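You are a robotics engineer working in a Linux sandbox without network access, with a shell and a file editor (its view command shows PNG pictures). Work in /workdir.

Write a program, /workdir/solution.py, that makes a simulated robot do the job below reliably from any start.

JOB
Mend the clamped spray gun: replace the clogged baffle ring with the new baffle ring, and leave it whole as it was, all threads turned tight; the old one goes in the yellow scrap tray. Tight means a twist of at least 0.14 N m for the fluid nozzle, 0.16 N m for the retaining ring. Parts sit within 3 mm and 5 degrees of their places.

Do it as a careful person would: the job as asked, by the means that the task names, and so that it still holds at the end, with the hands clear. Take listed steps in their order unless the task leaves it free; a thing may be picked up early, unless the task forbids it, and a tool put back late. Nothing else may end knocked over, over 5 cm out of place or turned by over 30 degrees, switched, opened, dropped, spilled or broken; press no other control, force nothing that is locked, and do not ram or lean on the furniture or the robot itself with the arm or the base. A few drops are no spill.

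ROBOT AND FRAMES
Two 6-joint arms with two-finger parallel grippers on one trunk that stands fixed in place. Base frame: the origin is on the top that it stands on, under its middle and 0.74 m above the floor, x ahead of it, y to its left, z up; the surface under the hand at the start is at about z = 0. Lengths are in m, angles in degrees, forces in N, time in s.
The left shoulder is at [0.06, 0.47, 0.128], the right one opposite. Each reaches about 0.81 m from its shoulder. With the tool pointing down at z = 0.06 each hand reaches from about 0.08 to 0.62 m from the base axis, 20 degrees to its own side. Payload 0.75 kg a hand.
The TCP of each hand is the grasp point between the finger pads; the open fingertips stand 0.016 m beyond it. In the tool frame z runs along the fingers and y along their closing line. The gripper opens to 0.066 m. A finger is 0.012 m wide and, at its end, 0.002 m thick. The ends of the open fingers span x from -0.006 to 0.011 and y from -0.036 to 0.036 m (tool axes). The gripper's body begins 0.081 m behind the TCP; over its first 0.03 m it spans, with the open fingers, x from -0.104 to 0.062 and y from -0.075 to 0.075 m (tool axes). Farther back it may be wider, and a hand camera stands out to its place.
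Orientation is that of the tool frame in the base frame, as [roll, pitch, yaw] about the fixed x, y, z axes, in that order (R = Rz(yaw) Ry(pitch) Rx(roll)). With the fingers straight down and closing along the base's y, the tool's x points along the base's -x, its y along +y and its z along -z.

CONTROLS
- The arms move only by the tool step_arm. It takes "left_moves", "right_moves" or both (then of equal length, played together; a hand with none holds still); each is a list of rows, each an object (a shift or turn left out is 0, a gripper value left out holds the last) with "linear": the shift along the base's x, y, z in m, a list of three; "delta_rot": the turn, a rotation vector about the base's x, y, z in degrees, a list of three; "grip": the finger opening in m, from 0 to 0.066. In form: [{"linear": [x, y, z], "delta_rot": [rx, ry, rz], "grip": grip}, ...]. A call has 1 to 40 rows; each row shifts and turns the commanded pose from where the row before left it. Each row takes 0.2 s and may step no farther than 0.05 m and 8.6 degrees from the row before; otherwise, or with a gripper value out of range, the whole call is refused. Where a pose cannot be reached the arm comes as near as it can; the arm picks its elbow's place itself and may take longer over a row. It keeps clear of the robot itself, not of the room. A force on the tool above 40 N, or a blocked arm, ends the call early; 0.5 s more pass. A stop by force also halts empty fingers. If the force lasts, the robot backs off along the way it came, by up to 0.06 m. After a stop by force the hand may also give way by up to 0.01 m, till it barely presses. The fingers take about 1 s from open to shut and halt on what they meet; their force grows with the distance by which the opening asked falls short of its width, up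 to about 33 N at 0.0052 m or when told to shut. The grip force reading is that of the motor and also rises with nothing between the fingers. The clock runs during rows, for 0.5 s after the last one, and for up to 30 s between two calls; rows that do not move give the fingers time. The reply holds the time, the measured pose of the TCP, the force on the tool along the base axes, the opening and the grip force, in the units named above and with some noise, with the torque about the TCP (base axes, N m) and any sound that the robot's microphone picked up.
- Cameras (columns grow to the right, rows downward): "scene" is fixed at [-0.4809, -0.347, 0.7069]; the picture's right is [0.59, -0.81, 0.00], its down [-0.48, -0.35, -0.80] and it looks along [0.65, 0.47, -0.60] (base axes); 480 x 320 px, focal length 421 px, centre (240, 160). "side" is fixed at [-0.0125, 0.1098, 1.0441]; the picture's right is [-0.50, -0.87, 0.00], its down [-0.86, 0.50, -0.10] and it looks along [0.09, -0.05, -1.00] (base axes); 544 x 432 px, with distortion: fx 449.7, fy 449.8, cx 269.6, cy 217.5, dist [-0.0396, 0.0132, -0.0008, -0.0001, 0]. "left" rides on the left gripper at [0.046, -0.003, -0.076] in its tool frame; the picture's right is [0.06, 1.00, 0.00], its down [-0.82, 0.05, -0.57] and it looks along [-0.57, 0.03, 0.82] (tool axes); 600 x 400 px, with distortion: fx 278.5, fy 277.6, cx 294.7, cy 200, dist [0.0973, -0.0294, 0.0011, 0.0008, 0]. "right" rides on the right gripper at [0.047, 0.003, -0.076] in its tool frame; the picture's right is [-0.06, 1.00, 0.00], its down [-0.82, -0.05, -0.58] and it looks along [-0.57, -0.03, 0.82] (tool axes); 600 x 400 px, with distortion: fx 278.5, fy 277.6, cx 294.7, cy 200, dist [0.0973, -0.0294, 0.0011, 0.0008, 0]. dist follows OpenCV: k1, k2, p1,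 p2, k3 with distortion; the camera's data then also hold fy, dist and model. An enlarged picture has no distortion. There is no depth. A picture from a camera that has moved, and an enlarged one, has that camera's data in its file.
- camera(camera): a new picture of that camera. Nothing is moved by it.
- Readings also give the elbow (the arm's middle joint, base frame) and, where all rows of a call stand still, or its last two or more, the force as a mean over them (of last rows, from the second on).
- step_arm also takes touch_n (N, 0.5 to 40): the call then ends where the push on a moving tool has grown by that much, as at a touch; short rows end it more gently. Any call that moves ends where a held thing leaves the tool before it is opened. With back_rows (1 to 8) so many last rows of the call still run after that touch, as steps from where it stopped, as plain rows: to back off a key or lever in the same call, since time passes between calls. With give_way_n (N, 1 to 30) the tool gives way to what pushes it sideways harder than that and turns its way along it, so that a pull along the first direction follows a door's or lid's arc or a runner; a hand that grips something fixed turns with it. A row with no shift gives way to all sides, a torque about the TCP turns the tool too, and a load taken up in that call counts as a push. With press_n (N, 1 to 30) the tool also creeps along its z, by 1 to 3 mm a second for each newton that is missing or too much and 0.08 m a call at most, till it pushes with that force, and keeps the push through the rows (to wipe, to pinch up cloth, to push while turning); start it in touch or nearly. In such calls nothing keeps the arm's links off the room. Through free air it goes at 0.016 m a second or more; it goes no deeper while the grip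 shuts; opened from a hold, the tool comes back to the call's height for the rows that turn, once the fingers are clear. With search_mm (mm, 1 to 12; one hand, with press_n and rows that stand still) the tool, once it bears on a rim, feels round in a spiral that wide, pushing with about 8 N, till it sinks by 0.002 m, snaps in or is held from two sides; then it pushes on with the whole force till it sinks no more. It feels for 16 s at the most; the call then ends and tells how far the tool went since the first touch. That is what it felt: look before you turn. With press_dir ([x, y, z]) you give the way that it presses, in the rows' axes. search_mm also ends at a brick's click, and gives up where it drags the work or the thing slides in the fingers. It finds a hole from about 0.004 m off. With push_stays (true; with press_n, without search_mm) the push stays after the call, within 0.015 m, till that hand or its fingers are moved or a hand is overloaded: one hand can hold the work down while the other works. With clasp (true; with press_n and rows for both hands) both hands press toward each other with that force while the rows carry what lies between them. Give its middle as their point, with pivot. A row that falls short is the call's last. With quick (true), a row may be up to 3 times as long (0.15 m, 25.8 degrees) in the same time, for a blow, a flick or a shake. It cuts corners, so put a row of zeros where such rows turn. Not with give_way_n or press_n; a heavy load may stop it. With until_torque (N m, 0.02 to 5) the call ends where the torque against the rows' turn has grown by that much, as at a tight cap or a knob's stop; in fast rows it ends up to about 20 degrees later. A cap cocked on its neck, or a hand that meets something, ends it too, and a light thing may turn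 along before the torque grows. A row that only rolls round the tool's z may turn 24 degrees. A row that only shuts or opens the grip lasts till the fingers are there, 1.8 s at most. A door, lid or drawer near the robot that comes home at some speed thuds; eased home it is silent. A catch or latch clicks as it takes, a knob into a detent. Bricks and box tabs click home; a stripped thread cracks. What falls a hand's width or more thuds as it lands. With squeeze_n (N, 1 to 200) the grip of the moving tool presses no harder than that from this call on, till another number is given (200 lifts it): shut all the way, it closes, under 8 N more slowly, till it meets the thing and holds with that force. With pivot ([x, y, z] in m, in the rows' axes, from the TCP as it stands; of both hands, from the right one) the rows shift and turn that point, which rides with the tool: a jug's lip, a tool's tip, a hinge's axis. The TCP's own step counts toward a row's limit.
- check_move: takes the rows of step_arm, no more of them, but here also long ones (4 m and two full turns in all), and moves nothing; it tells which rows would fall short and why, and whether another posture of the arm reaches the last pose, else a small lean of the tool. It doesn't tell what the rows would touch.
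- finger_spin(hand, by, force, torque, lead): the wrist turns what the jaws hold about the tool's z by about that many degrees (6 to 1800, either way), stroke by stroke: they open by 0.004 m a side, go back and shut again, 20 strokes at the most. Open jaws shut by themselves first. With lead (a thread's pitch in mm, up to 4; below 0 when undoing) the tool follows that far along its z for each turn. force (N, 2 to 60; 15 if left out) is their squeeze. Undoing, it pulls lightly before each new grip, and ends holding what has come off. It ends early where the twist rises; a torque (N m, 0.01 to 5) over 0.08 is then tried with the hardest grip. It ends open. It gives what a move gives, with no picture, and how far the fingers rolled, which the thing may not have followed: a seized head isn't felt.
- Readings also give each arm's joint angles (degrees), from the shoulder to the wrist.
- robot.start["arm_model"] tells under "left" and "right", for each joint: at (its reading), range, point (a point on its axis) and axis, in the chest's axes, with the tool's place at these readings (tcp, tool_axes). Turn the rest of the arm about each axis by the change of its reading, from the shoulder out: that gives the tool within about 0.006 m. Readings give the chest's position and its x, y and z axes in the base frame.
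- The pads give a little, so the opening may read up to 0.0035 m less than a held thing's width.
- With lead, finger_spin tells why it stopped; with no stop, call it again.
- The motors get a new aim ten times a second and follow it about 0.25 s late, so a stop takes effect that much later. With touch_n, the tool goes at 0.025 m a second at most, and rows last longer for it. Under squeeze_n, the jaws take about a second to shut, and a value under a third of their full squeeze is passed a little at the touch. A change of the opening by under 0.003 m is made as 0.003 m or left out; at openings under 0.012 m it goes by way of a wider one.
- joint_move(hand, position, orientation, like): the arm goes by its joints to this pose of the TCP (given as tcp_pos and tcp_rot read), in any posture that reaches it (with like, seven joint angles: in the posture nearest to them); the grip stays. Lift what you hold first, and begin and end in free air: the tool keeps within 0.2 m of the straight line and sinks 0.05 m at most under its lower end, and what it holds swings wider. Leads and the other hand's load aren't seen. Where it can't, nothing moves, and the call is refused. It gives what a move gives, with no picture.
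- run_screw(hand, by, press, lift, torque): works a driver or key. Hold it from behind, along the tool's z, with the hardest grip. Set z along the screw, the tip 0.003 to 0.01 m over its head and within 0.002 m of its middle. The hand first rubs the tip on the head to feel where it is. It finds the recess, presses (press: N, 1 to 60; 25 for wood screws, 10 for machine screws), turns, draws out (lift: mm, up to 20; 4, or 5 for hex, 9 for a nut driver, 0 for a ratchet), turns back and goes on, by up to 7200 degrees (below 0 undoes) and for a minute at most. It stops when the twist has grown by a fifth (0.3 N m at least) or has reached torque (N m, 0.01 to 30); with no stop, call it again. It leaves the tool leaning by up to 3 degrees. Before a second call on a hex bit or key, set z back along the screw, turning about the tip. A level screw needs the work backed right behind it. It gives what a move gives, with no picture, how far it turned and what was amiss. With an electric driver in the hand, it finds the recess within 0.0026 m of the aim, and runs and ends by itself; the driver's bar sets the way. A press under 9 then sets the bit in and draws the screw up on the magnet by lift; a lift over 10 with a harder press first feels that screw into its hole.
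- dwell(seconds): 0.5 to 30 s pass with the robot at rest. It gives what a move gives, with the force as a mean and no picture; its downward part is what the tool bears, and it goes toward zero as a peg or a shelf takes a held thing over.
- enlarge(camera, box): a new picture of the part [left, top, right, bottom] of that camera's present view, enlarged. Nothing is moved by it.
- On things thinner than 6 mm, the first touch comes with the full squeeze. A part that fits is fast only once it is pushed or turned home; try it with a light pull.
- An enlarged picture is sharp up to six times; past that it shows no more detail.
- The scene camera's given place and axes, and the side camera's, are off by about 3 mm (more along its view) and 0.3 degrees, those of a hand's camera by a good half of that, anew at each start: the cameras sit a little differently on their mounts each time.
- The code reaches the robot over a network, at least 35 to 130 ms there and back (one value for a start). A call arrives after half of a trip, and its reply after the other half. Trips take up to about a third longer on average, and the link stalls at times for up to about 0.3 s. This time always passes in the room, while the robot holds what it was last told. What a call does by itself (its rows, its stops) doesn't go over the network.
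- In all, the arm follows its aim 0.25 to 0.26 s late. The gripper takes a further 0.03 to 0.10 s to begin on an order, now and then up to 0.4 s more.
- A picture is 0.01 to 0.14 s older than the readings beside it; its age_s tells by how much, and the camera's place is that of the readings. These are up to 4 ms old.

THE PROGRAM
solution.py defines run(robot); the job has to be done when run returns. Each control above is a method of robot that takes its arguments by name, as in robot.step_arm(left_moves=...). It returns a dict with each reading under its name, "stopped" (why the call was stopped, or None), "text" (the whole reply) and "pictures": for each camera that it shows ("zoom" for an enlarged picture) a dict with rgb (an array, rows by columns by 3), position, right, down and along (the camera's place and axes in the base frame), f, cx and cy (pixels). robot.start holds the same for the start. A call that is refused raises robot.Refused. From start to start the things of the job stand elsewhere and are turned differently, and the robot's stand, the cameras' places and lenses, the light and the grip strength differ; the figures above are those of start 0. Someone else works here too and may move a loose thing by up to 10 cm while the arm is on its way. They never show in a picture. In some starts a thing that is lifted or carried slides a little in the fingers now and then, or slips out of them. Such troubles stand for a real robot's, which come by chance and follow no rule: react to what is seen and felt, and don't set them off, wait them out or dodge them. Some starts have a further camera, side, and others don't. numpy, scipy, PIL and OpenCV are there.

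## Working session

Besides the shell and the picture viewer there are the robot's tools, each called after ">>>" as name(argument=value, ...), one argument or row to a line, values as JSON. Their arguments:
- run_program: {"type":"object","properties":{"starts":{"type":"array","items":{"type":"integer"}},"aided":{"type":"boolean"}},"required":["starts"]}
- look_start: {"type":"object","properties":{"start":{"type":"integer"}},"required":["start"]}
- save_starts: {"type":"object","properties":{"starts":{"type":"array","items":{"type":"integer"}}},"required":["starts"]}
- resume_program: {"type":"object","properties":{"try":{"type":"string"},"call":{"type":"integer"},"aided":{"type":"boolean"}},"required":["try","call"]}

Start 0 reads:
time_s: 0.0
left_tcp_pos: [0.2913, 0.2014, 0.3231]
left_tcp_rot: [179.6, -0.4, 180.0]
left_contact_force: [-0.1, 0.6, -0.7]
left_wrist_torque: [0.0, -0.04, -0.03]
left_opening: 0.066
left_gripper_force: 0.0
left_joint angles: [49.2, 2.6, 0.0, 68.4, 0.1, 109.7, 49.2]
left_elbow: [0.1079, 0.415, 0.425]
right_tcp_pos: [0.2794, -0.0778, 0.3221]
right_tcp_rot: [-179.4, -0.4, -179.9]
right_contact_force: [1.4, 0.8, 0.5]
right_wrist_torque: [-0.02, -0.01, 0.01]
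right_opening: 0.066
right_gripper_force: 0.0
right_joint angles: [60.7, 29.4, 0.0, 28.0, 0.1, 123.4, 60.6]
right_elbow: [0.1571, -0.296, 0.36]
chest position: [0.0, -0.0001, 0.1282]
chest axes: [[1.0, 0.0004, 0.0], [-0.0004, 1.0, 0.0], [0.0, 0.0, 1.0]]
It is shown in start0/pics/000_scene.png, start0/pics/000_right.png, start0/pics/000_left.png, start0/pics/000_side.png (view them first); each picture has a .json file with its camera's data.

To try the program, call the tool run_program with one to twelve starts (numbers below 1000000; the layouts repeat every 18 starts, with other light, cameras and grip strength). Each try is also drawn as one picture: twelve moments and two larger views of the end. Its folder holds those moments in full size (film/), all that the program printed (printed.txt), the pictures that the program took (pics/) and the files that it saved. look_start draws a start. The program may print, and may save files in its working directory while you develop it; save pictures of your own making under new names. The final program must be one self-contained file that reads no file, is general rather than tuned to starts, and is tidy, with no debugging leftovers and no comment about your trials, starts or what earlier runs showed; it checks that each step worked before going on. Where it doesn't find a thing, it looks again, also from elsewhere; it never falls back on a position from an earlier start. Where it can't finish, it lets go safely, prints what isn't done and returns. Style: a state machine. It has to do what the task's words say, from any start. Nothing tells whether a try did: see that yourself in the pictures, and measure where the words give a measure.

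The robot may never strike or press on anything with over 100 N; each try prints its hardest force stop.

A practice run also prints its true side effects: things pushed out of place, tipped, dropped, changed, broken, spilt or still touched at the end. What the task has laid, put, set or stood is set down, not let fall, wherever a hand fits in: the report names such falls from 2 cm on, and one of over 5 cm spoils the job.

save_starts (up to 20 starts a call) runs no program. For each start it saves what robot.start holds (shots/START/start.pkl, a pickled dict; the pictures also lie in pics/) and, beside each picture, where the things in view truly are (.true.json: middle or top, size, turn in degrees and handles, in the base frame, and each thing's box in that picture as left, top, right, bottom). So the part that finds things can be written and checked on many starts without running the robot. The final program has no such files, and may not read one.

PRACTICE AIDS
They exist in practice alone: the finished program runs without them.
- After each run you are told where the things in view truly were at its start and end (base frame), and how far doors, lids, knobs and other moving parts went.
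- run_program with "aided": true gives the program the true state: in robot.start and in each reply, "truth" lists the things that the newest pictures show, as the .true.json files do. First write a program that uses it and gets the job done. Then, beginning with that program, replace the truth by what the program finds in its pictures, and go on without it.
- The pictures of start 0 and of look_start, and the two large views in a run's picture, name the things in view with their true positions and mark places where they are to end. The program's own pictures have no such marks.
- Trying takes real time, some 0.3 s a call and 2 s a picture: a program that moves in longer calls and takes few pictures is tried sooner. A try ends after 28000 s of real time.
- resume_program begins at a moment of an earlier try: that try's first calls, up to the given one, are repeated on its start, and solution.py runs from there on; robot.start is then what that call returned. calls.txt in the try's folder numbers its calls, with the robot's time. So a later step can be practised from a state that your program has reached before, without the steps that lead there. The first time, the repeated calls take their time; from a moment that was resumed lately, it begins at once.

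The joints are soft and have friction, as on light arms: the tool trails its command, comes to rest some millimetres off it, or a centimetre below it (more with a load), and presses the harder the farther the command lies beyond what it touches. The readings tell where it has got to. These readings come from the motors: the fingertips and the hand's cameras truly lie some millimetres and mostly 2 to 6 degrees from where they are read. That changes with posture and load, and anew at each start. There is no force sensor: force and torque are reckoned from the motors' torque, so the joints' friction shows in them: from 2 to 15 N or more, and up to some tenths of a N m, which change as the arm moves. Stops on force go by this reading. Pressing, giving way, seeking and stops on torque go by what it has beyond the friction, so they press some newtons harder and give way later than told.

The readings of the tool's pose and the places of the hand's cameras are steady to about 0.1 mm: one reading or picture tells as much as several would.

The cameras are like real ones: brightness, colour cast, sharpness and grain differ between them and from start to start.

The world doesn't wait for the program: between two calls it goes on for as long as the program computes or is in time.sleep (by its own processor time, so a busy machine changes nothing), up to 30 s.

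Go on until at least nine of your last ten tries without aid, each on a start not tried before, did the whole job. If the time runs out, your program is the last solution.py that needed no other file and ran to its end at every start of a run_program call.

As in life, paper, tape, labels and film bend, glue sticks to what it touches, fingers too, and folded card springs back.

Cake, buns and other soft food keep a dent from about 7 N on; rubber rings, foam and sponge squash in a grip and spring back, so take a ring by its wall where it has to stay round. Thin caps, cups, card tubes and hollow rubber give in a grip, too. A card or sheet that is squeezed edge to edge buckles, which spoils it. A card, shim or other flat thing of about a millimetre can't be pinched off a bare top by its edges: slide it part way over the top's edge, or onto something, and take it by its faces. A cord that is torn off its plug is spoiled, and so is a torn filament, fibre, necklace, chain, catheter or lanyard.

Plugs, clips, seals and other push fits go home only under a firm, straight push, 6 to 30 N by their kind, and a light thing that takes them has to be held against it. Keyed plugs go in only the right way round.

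```bash
cd /workdir; ls -laR . | head -50; for f in start0/pics/*.json; do echo $f; cat $f; echo; done; nproc; free -g; python3 -V
```

```text
.:
total 16
drwxr-xr-x  4 agent agent 4096 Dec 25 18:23 .
drwxr-xr-x 22 root  root  4096 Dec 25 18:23 ..
drwxr-xr-x  2 agent agent 4096 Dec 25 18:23 pics
drwxr-xr-x  3 agent agent 4096 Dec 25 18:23 start0

./pics:
total 8
drwxr-xr-x 2 agent agent 4096 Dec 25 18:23 .
drwxr-xr-x 4 agent agent 4096 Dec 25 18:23 ..

./start0:
total 12
drwxr-xr-x 3 agent agent 4096 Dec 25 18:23 .
drwxr-xr-x 4 agent agent 4096 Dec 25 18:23 ..
drwxr-xr-x 2 agent agent 4096 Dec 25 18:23 pics

./start0/pics:
total 1248
drwxr-xr-x 2 agent agent   4096 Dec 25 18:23 .
drwxr-xr-x 3 agent agent   4096 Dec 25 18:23 ..
-rw-r--r-- 1 agent agent    276 Jan  1  1970 000_left.json
-rw-r--r-- 1 agent agent 313276 Jan  1  1970 000_left.png
-rw-r--r-- 1 agent agent    274 Jan  1  1970 000_right.json
-rw-r--r-- 1 agent agent 315680 Jan  1  1970 000_right.png
-rw-r--r-- 1 agent agent    196 Jan  1  1970 000_scene.json
-rw-r--r-- 1 agent agent 276008 Jan  1  1970 000_scene.png
-rw-r--r-- 1 agent agent    279 Jan  1  1970 000_side.json
-rw-r--r-- 1 agent agent 338686 Jan  1  1970 000_side.png
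start0/pics/000_left.json
{"position": [0.2454, 0.1984, 0.3998], "right": [-0.0606, 0.9981, 0.0077], "down": [0.8207, 0.0454, 0.5695], "along": [0.5681, 0.0409, -0.8219], "f": 278.5, "cx": 294.7, "cy": 200.0, "fy": 277.6, "dist": [0.0973, -0.0294, 0.0011, 0.0008, 0], "model": "radial", "age_s": 0.043}
start0/pics/000_right.json
{"position": [0.2325, -0.0743, 0.399], "right": [0.0563, 0.9984, -0.012], "down": [0.8204, -0.0395, 0.5705], "along": [0.569, -0.042, -0.8212], "f": 278.5, "cx": 294.7, "cy": 200.0, "fy": 277.6, "dist": [0.0973, -0.0294, 0.0011, 0.0008, 0], "model": "radial", "age_s": 0.02}
start0/pics/000_scene.json
{"position": [-0.4809, -0.347, 0.7069], "right": [0.59, -0.8074, 0.0], "down": [-0.4816, -0.3519, -0.8026], "along": [0.648, 0.4736, -0.5965], "f": 421.4, "cx": 240.0, "cy": 160.0, "age_s": 0.111}
start0/pics/000_side.json
{"position": [-0.0125, 0.1098, 1.0441], "right": [-0.5001, -0.866, 0.0], "down": [-0.8618, 0.4977, -0.0983], "along": [0.0851, -0.0491, -0.9952], "f": 449.7, "cx": 269.6, "cy": 217.5, "fy": 449.8, "dist": [-0.0396, 0.0132, -0.0008, -0.0001, 0], "model": "radial", "age_s": 0.102}
2
               total        used        free      shared  buff/cache   available
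Mem:               3           0           3           0           0           3
Swap:              0           0           0
Python 3.13.15
```

View /workdir/start0/pics/000_scene.png

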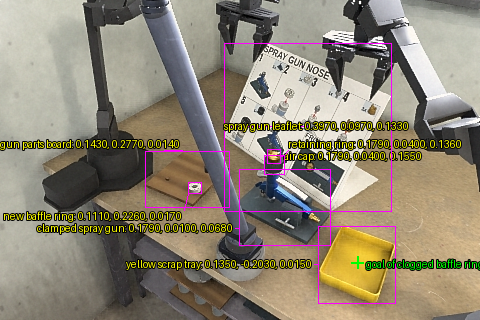

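View /workdir/start0/pics/000_right.png

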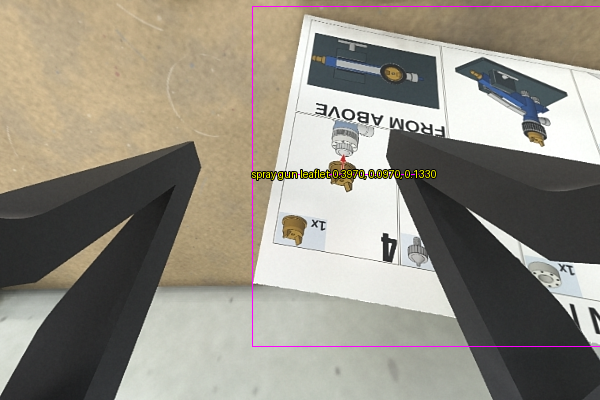

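View /workdir/start0/pics/000_left.png

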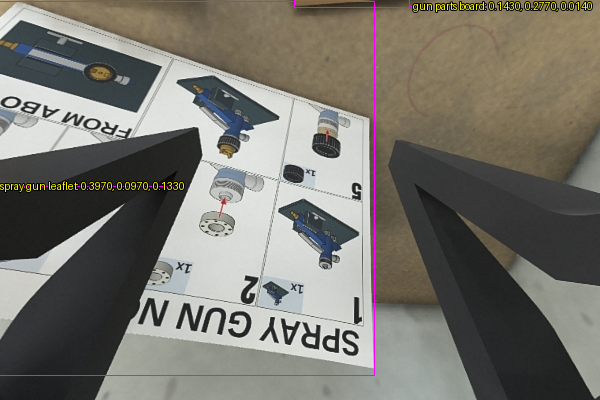

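View /workdir/start0/pics/000_side.png

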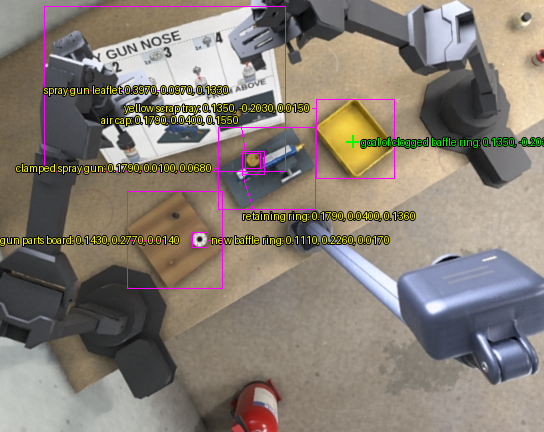

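>>> save_starts(
  starts=[0,1,2,3,4,5,6,7,8,9,10,11,12,13,14,15,16,17],
)

```text
shots/0: start.pkl, pics/000_scene.true.json, pics/000_right.true.json, pics/000_left.true.json, pics/000_side.true.json
shots/1: start.pkl, pics/000_scene.true.json, pics/000_right.true.json, pics/000_left.true.json, pics/000_side.true.json
shots/2: start.pkl, pics/000_scene.true.json, pics/000_right.true.json, pics/000_left.true.json, pics/000_side.true.json
shots/3: start.pkl, pics/000_scene.true.json, pics/000_right.true.json, pics/000_left.true.json, pics/000_side.true.json
shots/4: start.pkl, pics/000_scene.true.json, pics/000_right.true.json, pics/000_left.true.json, pics/000_side.true.json
shots/5: start.pkl, pics/000_scene.true.json, pics/000_right.true.json, pics/000_left.true.json, pics/000_side.true.json
shots/6: start.pkl, pics/000_scene.true.json, pics/000_right.true.json, pics/000_left.true.json, pics/000_side.true.json
shots/7: start.pkl, pics/000_scene.true.json, pics/000_right.true.json, pics/000_left.true.json, pics/000_side.true.json
shots/8: start.pkl, pics/000_scene.true.json, pics/000_right.true.json, pics/000_left.true.json, pics/000_side.true.json
shots/9: start.pkl, pics/000_scene.true.json, pics/000_right.true.json, pics/000_left.true.json, pics/000_side.true.json
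shots/10: start.pkl, pics/000_scene.true.json, pics/000_right.true.json, pics/000_left.true.json, pics/000_side.true.json
shots/11: start.pkl, pics/000_scene.true.json, pics/000_right.true.json, pics/000_left.true.json, pics/000_side.true.json
shots/12: start.pkl, pics/000_scene.true.json, pics/000_right.true.json, pics/000_left.true.json, pics/000_side.true.json
shots/13: start.pkl, pics/000_scene.true.json, pics/000_right.true.json, pics/000_left.true.json, pics/000_side.true.json
shots/14: start.pkl, pics/000_scene.true.json, pics/000_right.true.json, pics/000_left.true.json, pics/000_side.true.json
shots/15: start.pkl, pics/000_scene.true.json, pics/000_right.true.json, pics/000_left.true.json, pics/000_side.true.json
shots/16: start.pkl, pics/000_scene.true.json, pics/000_right.true.json, pics/000_left.true.json, pics/000_side.true.json
shots/17: start.pkl, pics/000_scene.true.json, pics/000_right.true.json, pics/000_left.true.json, pics/000_side.true.json
```

```bash
cd /workdir; ls shots/0/pics; for f in shots/0/pics/*.true.json; do echo $f; cat $f; echo; done; python3 -c "
import pickle
d=pickle.load(open('shots/0/start.pkl','rb'))
for k,v in d.items():
    if k=='pictures':
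        for c,p in v.items(): print(c,{a:(b.shape if a=='rgb' else b) for a,b in p.items()})
    else: print(k,v)
"; pip list 2>/dev/null
```

```text
000_left.json
000_left.png
000_left.true.json
000_right.json
000_right.png
000_right.true.json
000_scene.json
000_scene.png
000_scene.true.json
000_side.json
000_side.png
000_side.true.json
shots/0/pics/000_left.true.json
{"time_s": 0.0, "things": [{"name": "new baffle ring", "centre": [0.111, 0.226, 0.017], "size": [0.032, 0.032, 0.01], "yaw": -48.0, "tilt": 0, "foot_top_z": [0.012, 0.022]}, {"name": "air cap", "centre": [0.179, 0.04, 0.155], "size": [0.032, 0.032, 0.031], "yaw": -90.0, "tilt": 0, "foot_top_z": [0.14, 0.171]}, {"name": "retaining ring", "centre": [0.179, 0.04, 0.136], "size": [0.043, 0.043, 0.024], "yaw": -90.0, "tilt": 0, "foot_top_z": [0.124, 0.148]}, {"name": "scrap", "top": [0.135, -0.203, 0.004], "size": [0.114, 0.144], "yaw": -83.0}, {"name": "spray gun leaflet", "centre": [0.397, 0.097, 0.133], "size": [0.42, 0.193, 0.265], "yaw": -104.0, "tilt": 0, "foot_top_z": [0.0, 0.265], "box": [-23, 1, 374, 375]}, {"name": "clamped spray gun", "centre": [0.179, 0.01, 0.068], "size": [0.2, 0.11, 0.135], "yaw": -90.0, "tilt": 0, "foot_top_z": [0.0, 0.135]}, {"name": "gun parts board", "centre": [0.143, 0.277, 0.014], "size": [0.15, 0.17, 0.028], "yaw": -84.0, "tilt": 0, "foot_top_z": [0.0, 0.028], "box": [294, -3, 409, 7]}, {"name": "yellow scrap tray", "centre": [0.135, -0.203, 0.015], "size": [0.12, 0.15, 0.03], "yaw": -83.0, "tilt": 0, "foot_top_z": [0.0, 0.03]}]}
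shots/0/pics/000_right.true.json
{"time_s": 0.0, "things": [{"name": "new baffle ring", "centre": [0.111, 0.226, 0.017], "size": [0.032, 0.032, 0.01], "yaw": -48.0, "tilt": 0, "foot_top_z": [0.012, 0.022]}, {"name": "air cap", "centre": [0.179, 0.04, 0.155], "size": [0.032, 0.032, 0.031], "yaw": -90.0, "tilt": 0, "foot_top_z": [0.14, 0.171]}, {"name": "retaining ring", "centre": [0.179, 0.04, 0.136], "size": [0.043, 0.043, 0.024], "yaw": -90.0, "tilt": 0, "foot_top_z": [0.124, 0.148]}, {"name": "scrap", "top": [0.135, -0.203, 0.004], "size": [0.114, 0.144], "yaw": -83.0}, {"name": "spray gun leaflet", "centre": [0.397, 0.097, 0.133], "size": [0.42, 0.193, 0.265], "yaw": -104.0, "tilt": 0, "foot_top_z": [0.0, 0.265], "box": [252, 6, 613, 346]}, {"name": "clamped spray gun", "centre": [0.179, 0.01, 0.068], "size": [0.2, 0.11, 0.135], "yaw": -90.0, "tilt": 0, "foot_top_z": [0.0, 0.135]}, {"name": "gun parts board", "centre": [0.143, 0.277, 0.014], "size": [0.15, 0.17, 0.028], "yaw": -84.0, "tilt": 0, "foot_top_z": [0.0, 0.028]}, {"name": "yellow scrap tray", "centre": [0.135, -0.203, 0.015], "size": [0.12, 0.15, 0.03], "yaw": -83.0, "tilt": 0, "foot_top_z": [0.0, 0.03]}]}
shots/0/pics/000_scene.true.json
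{"time_s": 0.0, "things": [{"name": "new baffle ring", "centre": [0.111, 0.226, 0.017], "size": [0.032, 0.032, 0.01], "yaw": -48.0, "tilt": 0, "foot_top_z": [0.012, 0.022], "box": [188, 182, 201, 193]}, {"name": "air cap", "centre": [0.179, 0.04, 0.155], "size": [0.032, 0.032, 0.031], "yaw": -90.0, "tilt": 0, "foot_top_z": [0.14, 0.171], "box": [267, 149, 280, 163]}, {"name": "retaining ring", "centre": [0.179, 0.04, 0.136], "size": [0.043, 0.043, 0.024], "yaw": -90.0, "tilt": 0, "foot_top_z": [0.124, 0.148], "box": [264, 155, 284, 174]}, {"name": "scrap", "top": [0.135, -0.203, 0.004], "size": [0.114, 0.144], "yaw": -83.0}, {"name": "spray gun leaflet", "centre": [0.397, 0.097, 0.133], "size": [0.42, 0.193, 0.265], "yaw": -104.0, "tilt": 0, "foot_top_z": [0.0, 0.265], "box": [224, 43, 391, 211]}, {"name": "clamped spray gun", "centre": [0.179, 0.01, 0.068], "size": [0.2, 0.11, 0.135], "yaw": -90.0, "tilt": 0, "foot_top_z": [0.0, 0.135], "box": [239, 169, 330, 245]}, {"name": "gun parts board", "centre": [0.143, 0.277, 0.014], "size": [0.15, 0.17, 0.028], "yaw": -84.0, "tilt": 0, "foot_top_z": [0.0, 0.028], "box": [145, 151, 229, 207]}, {"name": "yellow scrap tray", "centre": [0.135, -0.203, 0.015], "size": [0.12, 0.15, 0.03], "yaw": -83.0, "tilt": 0, "foot_top_z": [0.0, 0.03], "box": [318, 226, 395, 303]}]}
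shots/0/pics/000_side.true.json
{"time_s": 0.0, "things": [{"name": "new baffle ring", "centre": [0.111, 0.226, 0.017], "size": [0.032, 0.032, 0.01], "yaw": -48.0, "tilt": 0, "foot_top_z": [0.012, 0.022], "box": [192, 232, 207, 247]}, {"name": "air cap", "centre": [0.179, 0.04, 0.155], "size": [0.032, 0.032, 0.031], "yaw": -90.0, "tilt": 0, "foot_top_z": [0.14, 0.171], "box": [245, 153, 260, 168]}, {"name": "retaining ring", "centre": [0.179, 0.04, 0.136], "size": [0.043, 0.043, 0.024], "yaw": -90.0, "tilt": 0, "foot_top_z": [0.124, 0.148], "box": [242, 151, 264, 174]}, {"name": "scrap", "top": [0.135, -0.203, 0.004], "size": [0.114, 0.144], "yaw": -83.0}, {"name": "spray gun leaflet", "centre": [0.397, 0.097, 0.133], "size": [0.42, 0.193, 0.265], "yaw": -104.0, "tilt": 0, "foot_top_z": [0.0, 0.265], "box": [44, 6, 285, 171]}, {"name": "clamped spray gun", "centre": [0.179, 0.01, 0.068], "size": [0.2, 0.11, 0.135], "yaw": -90.0, "tilt": 0, "foot_top_z": [0.0, 0.135], "box": [218, 127, 315, 209]}, {"name": "gun parts board", "centre": [0.143, 0.277, 0.014], "size": [0.15, 0.17, 0.028], "yaw": -84.0, "tilt": 0, "foot_top_z": [0.0, 0.028], "box": [127, 191, 222, 288]}, {"name": "yellow scrap tray", "centre": [0.135, -0.203, 0.015], "size": [0.12, 0.15, 0.03], "yaw": -83.0, "tilt": 0, "foot_top_z": [0.0, 0.03], "box": [316, 99, 394, 178]}]}
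stopped None
text time_s: 0.0
left_tcp_pos: [0.2913, 0.2014, 0.3231]
left_tcp_rot: [179.6, -0.4, 180.0]
left_contact_force: [-0.1, 0.6, -0.7]
left_wrist_torque: [0.0, -0.04, -0.03]
left_opening: 0.066
left_gripper_force: 0.0
left_joint angles: [49.2, 2.6, 0.0, 68.4, 0.1, 109.7, 49.2]
left_elbow: [0.1079, 0.415, 0.425]
right_tcp_pos: [0.2794, -0.0778, 0.3221]
right_tcp_rot: [-179.4, -0.4, -179.9]
right_contact_force: [1.4, 0.8, 0.5]
right_wrist_torque: [-0.02, -0.01, 0.01]
right_opening: 0.066
right_gripper_force: 0.0
right_joint angles: [60.7, 29.4, 0.0, 28.0, 0.1, 123.4, 60.6]
right_elbow: [0.1571, -0.296, 0.36]
chest position: [0.0, -0.0001, 0.1282]
chest axes: [[1.0, 0.0004, 0.0], [-0.0004, 1.0, 0.0], [0.0, 0.0, 1.0]]
time_s 0.0
left_tcp_pos [0.2913, 0.2014, 0.3231]
left_tcp_rot [179.6, -0.4, 180.0]
left_contact_force [-0.1, 0.6, -0.7]
left_wrist_torque [0.0, -0.04, -0.03]
left_opening 0.066
left_gripper_force 0.0
left_joint angles [49.2, 2.6, 0.0, 68.4, 0.1, 109.7, 49.2]
left_elbow [0.1079, 0.415, 0.425]
right_tcp_pos [0.2794, -0.0778, 0.3221]
right_tcp_rot [-179.4, -0.4, -179.9]
right_contact_force [1.4, 0.8, 0.5]
right_wrist_torque [-0.02, -0.01, 0.01]
right_opening 0.066
right_gripper_force 0.0
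right_joint angles [60.7, 29.4, 0.0, 28.0, 0.1, 123.4, 60.6]
right_elbow [0.1571, -0.296, 0.36]
chest position [0.0, -0.0001, 0.1282]
chest axes [[1.0, 0.0004, 0.0], [-0.0004, 1.0, 0.0], [0.0, 0.0, 1.0]]
scene {'position': array([-0.4809, -0.347 ,  0.7069]), 'right': array([ 0.59  , -0.8074,  0.    ]), 'down': array([-0.4816, -0.3519, -0.8026]), 'along': array([ 0.648 ,  0.4736, -0.5965]), 'f': 421.4, 'cx': 240.0, 'cy': 160.0, 'age_s': 0.111, 'rgb': (320, 480, 3)}
right {'position': array([ 0.2325, -0.0743,  0.399 ]), 'right': array([ 0.0563,  0.9984, -0.012 ]), 'down': array([ 0.8204, -0.0395,  0.5705]), 'along': array([ 0.569 , -0.042 , -0.8212]), 'f': 278.5, 'cx': 294.7, 'cy': 200.0, 'fy': 277.6, 'dist': array([ 0.0973, -0.0294,  0.0011,  0.0008,  0.    ]), 'model': 'radial', 'age_s': 0.02, 'rgb': (400, 600, 3)}
left {'position': array([0.2454, 0.1984, 0.3998]), 'right': array([-0.0606,  0.9981,  0.0077]), 'down': array([0.8207, 0.0454, 0.5695]), 'along': array([ 0.5681,  0.0409, -0.8219]), 'f': 278.5, 'cx': 294.7, 'cy': 200.0, 'fy': 277.6, 'dist': array([ 0.0973, -0.0294,  0.0011,  0.0008,  0.    ]), 'model': 'radial', 'age_s': 0.043, 'rgb': (400, 600, 3)}
side {'position': array([-0.0125,  0.1098,  1.0441]), 'right': array([-0.5001, -0.866 ,  0.    ]), 'down': array([-0.8618,  0.4977, -0.0983]), 'along': array([ 0.0851, -0.0491, -0.9952]), 'f': 449.7, 'cx': 269.6, 'cy': 217.5, 'fy': 449.8, 'dist': array([-0.0396,  0.0132, -0.0008, -0.0001,  0.    ]), 'model': 'radial', 'age_s': 0.102, 'rgb': (432, 544, 3)}
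arm_model {'left': {'at': [49.22, 2.6, 0.0, 68.38, 0.1, 109.67, 49.17], 'range': [[-175.0, 175.0], [-104.0, 70.0], [0.0, 0.0], [2.0, 178.0], [-175.0, 175.0], [-105.0, 126.0], [-175.0, 175.0]], 'point': [[0.06, 0.47, -0.048], [0.06, 0.47, 0.0], [0.06, 0.47, 0.0], [0.1077, 0.4147, 0.297], [0.2312, 0.2715, 0.3622], [0.293, 0.1999, 0.3948], [0.2921, 0.2007, 0.2901]], 'axis': [[0.0, 0.0, -1.0], [0.7572, 0.6532, 0.0], [0.0, 0.0, 0.0], [0.7572, 0.6532, 0.0], [-0.6175, 0.7158, -0.3259], [0.7575, 0.6528, -0.0016], [0.0085, -0.0075, 0.9999]], 'slides': [False, False, False, False, False, False, False], 'tcp': [0.2914, 0.2014, 0.1951], 'tool_axes': [[-1.0, 0.0006, 0.0078], [0.0006, 1.0, 0.0075], [-0.0078, 0.0075, -0.9999]]}, 'right': {'at': [60.74, 29.42, 0.0, 27.96, 0.06, 123.4, 60.62], 'range': [[-175.0, 175.0], [-104.0, 70.0], [0.0, 0.0], [2.0, 178.0], [-175.0, 175.0], [-105.0, 126.0], [-175.0, 175.0]], 'point': [[0.06, -0.47, -0.048], [0.06, -0.47, 0.0], [0.06, -0.47, 0.0], [0.1574, -0.2962, 0.2321], [0.2397, -0.1492, 0.3399], [0.2809, -0.0757, 0.3938], [0.2801, -0.0769, 0.2891]], 'axis': [[0.0, 0.0, 1.0], [-0.8724, 0.4887, 0.0], [0.0, 0.0, 0.0], [-0.8724, 0.4887, 0.0], [0.4116, 0.7348, 0.5391], [-0.8727, 0.4882, 0.001], [-0.0074, -0.0114, -0.9999]], 'slides': [False, False, False, False, False, False, False], 'tcp': [0.2794, -0.078, 0.1941], 'tool_axes': [[-1.0, -0.0019, 0.0067], [-0.002, 0.9999, -0.0113], [-0.0066, -0.0114, -0.9999]]}}
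```

```bash
cd /workdir; python3 -c "
import pickle,json,glob
import numpy as np
for s in range(18):
    d=pickle.load(open(f'shots/{s}/start.pkl','rb'))
    t=json.load(open(f'shots/{s}/pics/000_scene.true.json'))
    print('START',s,list(d['pictures']), d['left_tcp_pos'],d['right_tcp_pos'],d['chest position'],d['arm_model']['left']['point'][1],d['arm_model']['right']['point'][1])
    for c in ('scene','side'):
        if c in d['pictures']: print('   ',c,d['pictures'][c]['position'],d['pictures'][c]['along'],d['pictures'][c]['f'],d['pictures'][c]['rgb'].shape)
    for x in t['things']:
        print('      ',x['name'],x.get('centre',x.get('top')),x['size'],x['yaw'])
"
```

```text
START 0 ['scene', 'right', 'left', 'side'] [0.2913, 0.2014, 0.3231] [0.2794, -0.0778, 0.3221] [0.0, -0.0001, 0.1282] [0.06, 0.47, 0.0] [0.06, -0.47, 0.0]
    scene [-0.4809 -0.347   0.7069] [ 0.648   0.4736 -0.5965] 421.4 (320, 480, 3)
    side [-0.0125  0.1098  1.0441] [ 0.0851 -0.0491 -0.9952] 449.7 (432, 544, 3)
       new baffle ring [0.111, 0.226, 0.017] [0.032, 0.032, 0.01] -48.0
       air cap [0.179, 0.04, 0.155] [0.032, 0.032, 0.031] -90.0
       retaining ring [0.179, 0.04, 0.136] [0.043, 0.043, 0.024] -90.0
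       scrap [0.135, -0.203, 0.004] [0.114, 0.144] -83.0
       spray gun leaflet [0.397, 0.097, 0.133] [0.42, 0.193, 0.265] -104.0
       clamped spray gun [0.179, 0.01, 0.068] [0.2, 0.11, 0.135] -90.0
       gun parts board [0.143, 0.277, 0.014] [0.15, 0.17, 0.028] -84.0
       yellow scrap tray [0.135, -0.203, 0.015] [0.12, 0.15, 0.03] -83.0
START 1 ['scene', 'right', 'left', 'side'] [0.3012, 0.2911, 0.3237] [0.3008, -0.4705, 0.3261] [-0.0001, -0.0, 0.128] [0.06, 0.47, 0.0] [0.06, -0.47, 0.0]
    scene [-0.296   0.3458  0.9576] [ 0.4236 -0.3585 -0.8319] 292.0 (320, 480, 3)
    side [-0.3987 -0.1855  1.4014] [ 0.3913  0.0881 -0.916 ] 560.9 (432, 544, 3)
       new baffle ring [0.067, 0.294, 0.017] [0.032, 0.032, 0.01] -15.0
       air cap [0.129, 0.04, 0.155] [0.032, 0.032, 0.031] -90.0
       retaining ring [0.129, 0.04, 0.136] [0.043, 0.043, 0.024] -90.0
       scrap [0.093, -0.238, 0.004] [0.114, 0.144] -96.0
       spray gun leaflet [0.345, 0.099, 0.133] [0.42, 0.193, 0.265] -88.0
       gun parts board [0.013, 0.269, 0.014] [0.15, 0.17, 0.028] -96.0
       lacquer bottle [0.129, -0.71, 0.02] [0.032, 0.032, 0.04] -180.0
       clamped spray gun [0.129, 0.01, 0.068] [0.2, 0.11, 0.135] -90.0
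       yellow scrap tray [0.093, -0.238, 0.015] [0.12, 0.15, 0.03] -96.0
START 2 ['scene', 'right', 'left', 'side'] [0.2926, 0.2004, 0.3231] [0.2775, -0.0857, 0.3227] [-0.0, 0.0001, 0.128] [0.06, 0.47, 0.0] [0.06, -0.47, 0.0]
    scene [-0.1832 -0.5173  0.827 ] [ 0.2727  0.6009 -0.7514] 393.7 (320, 480, 3)
    side [-0.0392  0.1799  1.373 ] [ 0.0767 -0.1162 -0.9903] 560.9 (432, 544, 3)
       new baffle ring [0.108, 0.241, 0.017] [0.032, 0.032, 0.01] -143.0
       air cap [0.179, 0.04, 0.155] [0.032, 0.032, 0.031] -90.0
       retaining ring [0.179, 0.04, 0.136] [0.043, 0.043, 0.024] -90.0
       scrap [0.107, -0.217, 0.004] [0.114, 0.144] -61.0
       spray gun leaflet [0.36, 0.091, 0.133] [0.42, 0.193, 0.265] -91.0
       clamped spray gun [0.179, 0.01, 0.068] [0.2, 0.11, 0.135] -90.0
       gun parts board [0.142, 0.274, 0.014] [0.15, 0.17, 0.028] -87.0
       yellow scrap tray [0.107, -0.217, 0.015] [0.12, 0.15, 0.03] -61.0
START 3 ['scene', 'right', 'left', 'side'] [0.307, 0.1775, 0.3228] [0.2855, -0.0661, 0.3217] [0.0001, 0.0002, 0.1281] [0.06, 0.47, 0.0] [0.06, -0.47, 0.0]
    scene [-0.3096 -0.6164  0.62  ] [ 0.4835  0.7077 -0.5152] 400.3 (320, 480, 3)
    side [0.0129 0.0366 1.03  ] [ 0.0766 -0.033  -0.9965] 502.5 (432, 544, 3)
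       new baffle ring [0.15, 0.189, 0.017] [0.032, 0.032, 0.01] 150.0
       air cap [0.129, 0.04, 0.155] [0.032, 0.032, 0.031] -90.0
       retaining ring [0.129, 0.04, 0.136] [0.043, 0.043, 0.024] -90.0
       scrap [0.158, -0.226, 0.004] [0.114, 0.144] -82.0
       spray gun leaflet [0.333, 0.081, 0.133] [0.42, 0.193, 0.265] -94.0
       clamped spray gun [0.129, 0.01, 0.068] [0.2, 0.11, 0.135] -90.0
       yellow scrap tray [0.158, -0.226, 0.015] [0.12, 0.15, 0.03] -82.0
       gun parts board [0.083, 0.248, 0.014] [0.15, 0.17, 0.028] -76.0
START 4 ['scene', 'right', 'left', 'side'] [0.2551, 0.1385, 0.3231] [0.2791, -0.0795, 0.3217] [-0.0001, -0.0, 0.128] [0.06, 0.47, 0.0] [0.06, -0.47, 0.0]
    scene [-0.2493  0.3283  0.8732] [ 0.4843 -0.3362 -0.8077] 439.6 (320, 480, 3)
    side [-0.3001 -0.222   1.302 ] [ 0.3429  0.15   -0.9273] 560.9 (432, 544, 3)
       new baffle ring [0.226, 0.227, 0.017] [0.032, 0.032, 0.01] -27.0
       air cap [0.179, 0.04, 0.155] [0.032, 0.032, 0.031] -90.0
       retaining ring [0.179, 0.04, 0.136] [0.043, 0.043, 0.024] -90.0
       scrap [0.159, -0.217, 0.004] [0.114, 0.144] -70.0
       spray gun leaflet [0.394, 0.08, 0.133] [0.42, 0.193, 0.265] -87.0
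       clamped spray gun [0.179, 0.01, 0.068] [0.2, 0.11, 0.135] -90.0
       gun parts board [0.141, 0.236, 0.014] [0.15, 0.17, 0.028] -81.0
       yellow scrap tray [0.159, -0.217, 0.015] [0.12, 0.15, 0.03] -70.0
START 5 ['scene', 'right', 'left', 'side'] [0.2865, 0.2086, 0.3235] [0.3006, -0.4704, 0.3257] [-0.0001, -0.0001, 0.128] [0.06, 0.47, 0.0] [0.06, -0.47, 0.0]
    scene [-0.1153  0.4428  0.9342] [ 0.263  -0.3863 -0.8841] 348.8 (320, 480, 3)
    side [ 0.0498 -0.1845  1.1217] [ 0.0936  0.1546 -0.9835] 434.0 (432, 544, 3)
       new baffle ring [0.09, 0.278, 0.017] [0.032, 0.032, 0.01] -66.0
       air cap [0.179, 0.04, 0.155] [0.032, 0.032, 0.031] -90.0
       retaining ring [0.179, 0.04, 0.136] [0.043, 0.043, 0.024] -90.0
       scrap [0.101, -0.213, 0.004] [0.114, 0.144] -82.0
       gun parts board [0.159, 0.23, 0.014] [0.15, 0.17, 0.028] -100.0
       spray gun leaflet [0.396, -0.013, 0.133] [0.42, 0.193, 0.265] -95.0
       clamped spray gun [0.179, 0.01, 0.068] [0.2, 0.11, 0.135] -90.0
       lacquer bottle [0.179, -0.71, 0.02] [0.032, 0.032, 0.04] -180.0
START 6 ['scene', 'right', 'left', 'side'] [0.284, 0.2113, 0.3237] [0.2758, -0.0909, 0.3219] [-0.0001, 0.0001, 0.128] [0.06, 0.47, 0.0] [0.06, -0.47, 0.0]
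    scene [-0.3658  0.4637  0.7185] [ 0.5549 -0.546  -0.6277] 437.1 (320, 480, 3)
    side [-0.1391 -0.0968  1.0015] [ 0.293   0.1018 -0.9507] 502.4 (432, 544, 3)
       new baffle ring [0.066, 0.175, 0.017] [0.032, 0.032, 0.01] -82.0
       air cap [0.179, 0.04, 0.155] [0.032, 0.032, 0.031] -90.0
       retaining ring [0.179, 0.04, 0.136] [0.043, 0.043, 0.024] -90.0
       scrap [0.144, -0.185, 0.004] [0.114, 0.144] -85.0
       spray gun leaflet [0.365, 0.009, 0.133] [0.42, 0.193, 0.265] -89.0
       clamped spray gun [0.179, 0.01, 0.068] [0.2, 0.11, 0.135] -90.0
       yellow scrap tray [0.144, -0.185, 0.015] [0.12, 0.15, 0.03] -85.0
       gun parts board [0.096, 0.266, 0.014] [0.15, 0.17, 0.028] -63.0
START 7 ['scene', 'right', 'left', 'side'] [0.2824, 0.2137, 0.323] [0.3005, -0.47, 0.326] [-0.0001, 0.0002, 0.1279] [0.06, 0.47, 0.0] [0.06, -0.47, 0.0]
    scene [-0.1799  0.5011  0.927 ] [ 0.3492 -0.4848 -0.8019] 285.3 (320, 480, 3)
    side [-0.1815 -0.2303  1.1067] [ 0.3037  0.1711 -0.9373] 389.0 (432, 544, 3)
       new baffle ring [0.065, 0.324, 0.017] [0.032, 0.032, 0.01] 67.0
       air cap [0.179, 0.04, 0.155] [0.032, 0.032, 0.031] -90.0
       retaining ring [0.179, 0.04, 0.136] [0.043, 0.043, 0.024] -90.0
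       scrap [0.115, -0.244, 0.004] [0.114, 0.144] -75.0
       spray gun leaflet [0.364, -0.014, 0.133] [0.42, 0.193, 0.265] -87.0
       gun parts board [0.102, 0.257, 0.014] [0.15, 0.17, 0.028] -92.0
       clamped spray gun [0.179, 0.01, 0.068] [0.2, 0.11, 0.135] -90.0
       lacquer bottle [0.179, -0.71, 0.02] [0.032, 0.032, 0.04] -180.0
       yellow scrap tray [0.115, -0.244, 0.015] [0.12, 0.15, 0.03] -75.0
       red touch-up bottle [0.079, -0.7, 0.02] [0.032, 0.032, 0.04] -180.0
START 8 ['scene', 'right', 'left', 'side'] [0.2933, 0.1999, 0.346] [0.3004, -0.4698, 0.3263] [0.0, 0.0001, 0.1283] [0.06, 0.47, 0.0] [0.06, -0.47, 0.0]
    scene [-0.3634 -0.6429  0.8536] [ 0.4827  0.5653 -0.6689] 373.6 (320, 480, 3)
    side [-0.3534  0.0561  1.4242] [ 0.307  -0.0923 -0.9472] 547.1 (432, 544, 3)
       new baffle ring [0.005, 0.24, 0.005] [0.032, 0.032, 0.01] 123.0
       air cap [0.129, 0.04, 0.155] [0.032, 0.032, 0.031] -90.0
       retaining ring [0.129, 0.04, 0.136] [0.043, 0.043, 0.024] -90.0
       scrap [0.021, -0.223, 0.004] [0.114, 0.144] -79.0
       spray gun leaflet [0.334, -0.008, 0.133] [0.42, 0.193, 0.265] -98.0
       gun parts board [0.107, 0.247, 0.014] [0.15, 0.17, 0.028] -89.0
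       clamped spray gun [0.129, 0.01, 0.068] [0.2, 0.11, 0.135] -90.0
START 9 ['scene', 'right', 'left', 'side'] [0.3004, 0.4701, 0.3259] [0.3084, -0.1756, 0.3229] [-0.0, 0.0001, 0.128] [0.06, 0.47, 0.0] [0.06, -0.47, 0.0]
    scene [-0.2216 -0.5219  0.9156] [ 0.3077  0.5653 -0.7653] 314.7 (320, 480, 3)
    side [-0.2419  0.3167  1.085 ] [ 0.3342 -0.2427 -0.9107] 389.2 (432, 544, 3)
       new baffle ring [0.054, 0.267, 0.017] [0.032, 0.032, 0.01] 144.0
       air cap [0.129, -0.01, 0.155] [0.032, 0.032, 0.031] -90.0
       retaining ring [0.129, -0.01, 0.136] [0.043, 0.043, 0.024] -90.0
       scrap [0.018, -0.258, 0.004] [0.114, 0.144] -122.0
       spray gun leaflet [0.334, -0.066, 0.133] [0.42, 0.193, 0.265] -88.0
       clamped spray gun [0.129, -0.04, 0.068] [0.2, 0.11, 0.135] -90.0
       gun parts board [0.126, 0.241, 0.014] [0.15, 0.17, 0.028] -88.0
       yellow scrap tray [0.018, -0.258, 0.015] [0.12, 0.15, 0.03] -122.0
START 10 ['scene', 'right', 'left', 'side'] [0.2573, 0.135, 0.3228] [0.3004, -0.4703, 0.3267] [-0.0001, -0.0, 0.1281] [0.06, 0.47, 0.0] [0.06, -0.47, 0.0]
    scene [-0.3635 -0.7196  0.7058] [ 0.5702  0.6154 -0.5442] 427.6 (320, 480, 3)
    side [ 0.0319 -0.1742  1.0995] [ 0.0325  0.0173 -0.9993] 453.8 (432, 544, 3)
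       new baffle ring [0.159, 0.204, 0.017] [0.032, 0.032, 0.01] -52.0
       air cap [0.179, 0.04, 0.155] [0.032, 0.032, 0.031] -90.0
       retaining ring [0.179, 0.04, 0.136] [0.043, 0.043, 0.024] -90.0
       scrap [0.074, -0.217, 0.004] [0.114, 0.144] -71.0
       spray gun leaflet [0.401, 0.049, 0.133] [0.42, 0.193, 0.265] -87.0
       clamped spray gun [0.179, 0.01, 0.068] [0.2, 0.11, 0.135] -90.0
       gun parts board [0.167, 0.253, 0.014] [0.15, 0.17, 0.028] -89.0
       lacquer bottle [0.179, -0.71, 0.02] [0.032, 0.032, 0.04] -180.0
START 11 ['scene', 'right', 'left', 'side'] [0.2706, 0.105, 0.3225] [0.2687, -0.111, 0.3224] [0.0002, -0.0001, 0.128] [0.06, 0.47, 0.0] [0.06, -0.47, 0.0]
    scene [-0.2059 -0.5574  0.833 ] [ 0.2616  0.5868 -0.7663] 375.9 (320, 480, 3)
    side [-0.3666 -0.183   1.3405] [ 0.3109  0.1515 -0.9383] 560.9 (432, 544, 3)
       new baffle ring [0.064, 0.293, 0.012] [0.032, 0.032, 0.01] -7.0
       air cap [0.129, -0.01, 0.155] [0.032, 0.032, 0.031] -90.0
       retaining ring [0.129, -0.01, 0.136] [0.043, 0.043, 0.024] -90.0
       scrap [0.058, -0.261, 0.004] [0.114, 0.144] -65.0
       spray gun leaflet [0.338, 0.007, 0.133] [0.42, 0.193, 0.265] -81.0
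       clamped spray gun [0.129, -0.04, 0.068] [0.2, 0.11, 0.135] -90.0
       gun parts board [0.081, 0.202, 0.014] [0.15, 0.17, 0.028] -56.0
       yellow scrap tray [0.058, -0.261, 0.015] [0.12, 0.15, 0.03] -65.0
START 12 ['scene', 'right', 'left', 'side'] [0.3086, 0.1751, 0.3228] [0.2785, -0.0823, 0.3224] [0.0, -0.0001, 0.1279] [0.06, 0.47, 0.0] [0.06, -0.47, 0.0]
    scene [-0.2435 -0.5476  0.7818] [ 0.3344  0.6462 -0.686 ] 407.5 (320, 480, 3)
    side [-0.3243  0.016   1.3336] [ 0.3435 -0.0015 -0.9392] 560.9 (432, 544, 3)
       new baffle ring [0.084, 0.194, 0.017] [0.032, 0.032, 0.01] -80.0
       air cap [0.179, 0.04, 0.155] [0.032, 0.032, 0.031] -90.0
       retaining ring [0.179, 0.04, 0.136] [0.043, 0.043, 0.024] -90.0
       scrap [0.106, -0.204, 0.004] [0.114, 0.144] -82.0
       spray gun leaflet [0.396, 0.062, 0.133] [0.42, 0.193, 0.265] -98.0
       clamped spray gun [0.179, 0.01, 0.068] [0.2, 0.11, 0.135] -90.0
       yellow scrap tray [0.106, -0.204, 0.015] [0.12, 0.15, 0.03] -82.0
       gun parts board [0.104, 0.245, 0.014] [0.15, 0.17, 0.028] -119.0
START 13 ['scene', 'right', 'left', 'side'] [0.3054, 0.2864, 0.3236] [0.3005, -0.4702, 0.3258] [0.0, 0.0, 0.128] [0.06, 0.47, 0.0] [0.06, -0.47, 0.0]
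    scene [-0.6969 -0.7626  1.0202] [ 0.5981  0.5144 -0.6145] 439.6 (320, 480, 3)
    side [-0.2046 -0.0532  1.1123] [ 0.2678  0.0215 -0.9632] 400.0 (432, 544, 3)
       new baffle ring [0.017, 0.227, 0.014] [0.032, 0.032, 0.01] -109.0
       air cap [0.129, 0.04, 0.155] [0.032, 0.032, 0.031] -90.0
       retaining ring [0.129, 0.04, 0.136] [0.043, 0.043, 0.024] -90.0
       scrap [0.03, -0.196, 0.004] [0.114, 0.144] -110.0
       spray gun leaflet [0.346, 0.035, 0.133] [0.42, 0.193, 0.265] -94.0
       gun parts board [0.107, 0.211, 0.014] [0.15, 0.17, 0.028] -96.0
       lacquer bottle [0.129, -0.71, 0.02] [0.032, 0.032, 0.04] -180.0
       clamped spray gun [0.129, 0.01, 0.068] [0.2, 0.11, 0.135] -90.0
START 14 ['scene', 'right', 'left', 'side'] [0.2644, 0.1195, 0.3226] [0.3003, -0.47, 0.3264] [0.0, 0.0, 0.1281] [0.06, 0.47, 0.0] [0.06, -0.47, 0.0]
    scene [-0.2014 -0.568   0.8958] [ 0.2994  0.5811 -0.7568] 437.0 (320, 480, 3)
    side [-0.3132 -0.1335  1.3564] [ 0.3526  0.0027 -0.9358] 560.9 (432, 544, 3)
       new baffle ring [0.159, 0.184, 0.017] [0.032, 0.032, 0.01] 112.0
       air cap [0.179, 0.04, 0.155] [0.032, 0.032, 0.031] -90.0
       retaining ring [0.179, 0.04, 0.136] [0.043, 0.043, 0.024] -90.0
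       scrap [0.14, -0.238, 0.004] [0.114, 0.144] -58.0
       spray gun leaflet [0.353, 0.052, 0.133] [0.42, 0.193, 0.265] -91.0
       clamped spray gun [0.179, 0.01, 0.068] [0.2, 0.11, 0.135] -90.0
       gun parts board [0.129, 0.24, 0.014] [0.15, 0.17, 0.028] -74.0
       lacquer bottle [0.179, -0.71, 0.02] [0.032, 0.032, 0.04] -180.0
       yellow scrap tray [0.14, -0.238, 0.015] [0.12, 0.15, 0.03] -58.0
       red touch-up bottle [0.079, -0.7, 0.02] [0.032, 0.032, 0.04] -180.0
START 15 ['scene', 'right', 'left', 'side'] [0.2859, 0.2096, 0.3227] [0.3002, -0.4698, 0.3265] [-0.0, -0.0001, 0.128] [0.06, 0.47, 0.0] [0.06, -0.47, 0.0]
    scene [-0.6716 -0.6509  1.0716] [ 0.6078  0.446  -0.657 ] 439.6 (320, 480, 3)
    side [-0.1503  0.086   1.0904] [ 0.2728 -0.0914 -0.9577] 396.0 (432, 544, 3)
       new baffle ring [0.08, 0.283, 0.014] [0.032, 0.032, 0.01] -31.0
       air cap [0.179, 0.04, 0.155] [0.032, 0.032, 0.031] -90.0
       retaining ring [0.179, 0.04, 0.136] [0.043, 0.043, 0.024] -90.0
       scrap [0.118, -0.202, 0.004] [0.114, 0.144] -94.0
       spray gun leaflet [0.394, 0.061, 0.133] [0.42, 0.193, 0.265] -96.0
       gun parts board [0.163, 0.24, 0.014] [0.15, 0.17, 0.028] -102.0
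       clamped spray gun [0.179, 0.01, 0.068] [0.2, 0.11, 0.135] -90.0
       lacquer bottle [0.179, -0.71, 0.02] [0.032, 0.032, 0.04] -180.0
       red touch-up bottle [0.079, -0.7, 0.02] [0.032, 0.032, 0.04] -180.0
START 16 ['scene', 'right', 'left', 'side'] [0.2778, 0.0844, 0.3223] [0.2623, -0.1243, 0.3221] [0.0, 0.0, 0.1281] [0.06, 0.47, 0.0] [0.06, -0.47, 0.0]
    scene [-0.2543  0.4616  0.8219] [ 0.3102 -0.5567 -0.7706] 406.6 (320, 480, 3)
    side [-0.0888 -0.2341  1.3609] [ 0.0996  0.1805 -0.9785] 560.9 (432, 544, 3)
       new baffle ring [0.123, 0.255, 0.017] [0.032, 0.032, 0.01] -20.0
       air cap [0.129, -0.01, 0.155] [0.032, 0.032, 0.031] -90.0
       retaining ring [0.129, -0.01, 0.136] [0.043, 0.043, 0.024] -90.0
       scrap [0.035, -0.237, 0.004] [0.114, 0.144] -82.0
       spray gun leaflet [0.306, -0.036, 0.133] [0.42, 0.193, 0.265] -93.0
       clamped spray gun [0.129, -0.04, 0.068] [0.2, 0.11, 0.135] -90.0
       gun parts board [0.077, 0.203, 0.014] [0.15, 0.17, 0.028] -99.0
       yellow scrap tray [0.035, -0.237, 0.015] [0.12, 0.15, 0.03] -82.0
START 17 ['scene', 'right', 'left', 'side'] [0.2923, 0.2996, 0.3593] [0.3003, -0.4698, 0.3261] [0.0, -0.0, 0.128] [0.06, 0.47, 0.0] [0.06, -0.47, 0.0]
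    scene [-0.3115  0.4017  0.9447] [ 0.4207 -0.3949 -0.8167] 282.6 (320, 480, 3)
    side [ 0.2081 -0.1179  1.1383] [-0.2383  0.1383 -0.9613] 521.6 (432, 544, 3)
       new baffle ring [0.021, 0.295, 0.017] [0.032, 0.032, 0.01] -113.0
       air cap [0.129, 0.04, 0.155] [0.032, 0.032, 0.031] -90.0
       retaining ring [0.129, 0.04, 0.136] [0.043, 0.043, 0.024] -90.0
       scrap [0.043, -0.196, 0.004] [0.114, 0.144] -99.0
       spray gun leaflet [0.318, 0.016, 0.133] [0.42, 0.193, 0.265] -90.0
       gun parts board [0.094, 0.245, 0.014] [0.15, 0.17, 0.028] -94.0
```

```bash
cd /workdir; mkdir -p view; python3 -c "
import pickle
import numpy as np,cv2
for c in ('scene','side'):
  ims=[]
  for s in range(18):
    d=pickle.load(open(f'shots/{s}/start.pkl','rb'))
    if c in d['pictures']:
        im=d['pictures'][c]['rgb'][:,:,::-1].copy()
        im=cv2.resize(im,(544,400) if c=='side' else (540,360))
        cv2.putText(im,str(s),(5,25),0,1,(0,0,255),2)
        ims.append(im)
  while len(ims)%9: ims.append(ims[0]*0)
  for k in range(len(ims)//9):
    cv2.imwrite(f'view/{c}{k}.png',np.vstack([np.hstack(ims[9*k+3*i:9*k+3*i+3]) for i in range(3)]))
"; ls view
```

```text
scene0.png
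scene1.png
side0.png
side1.png
```

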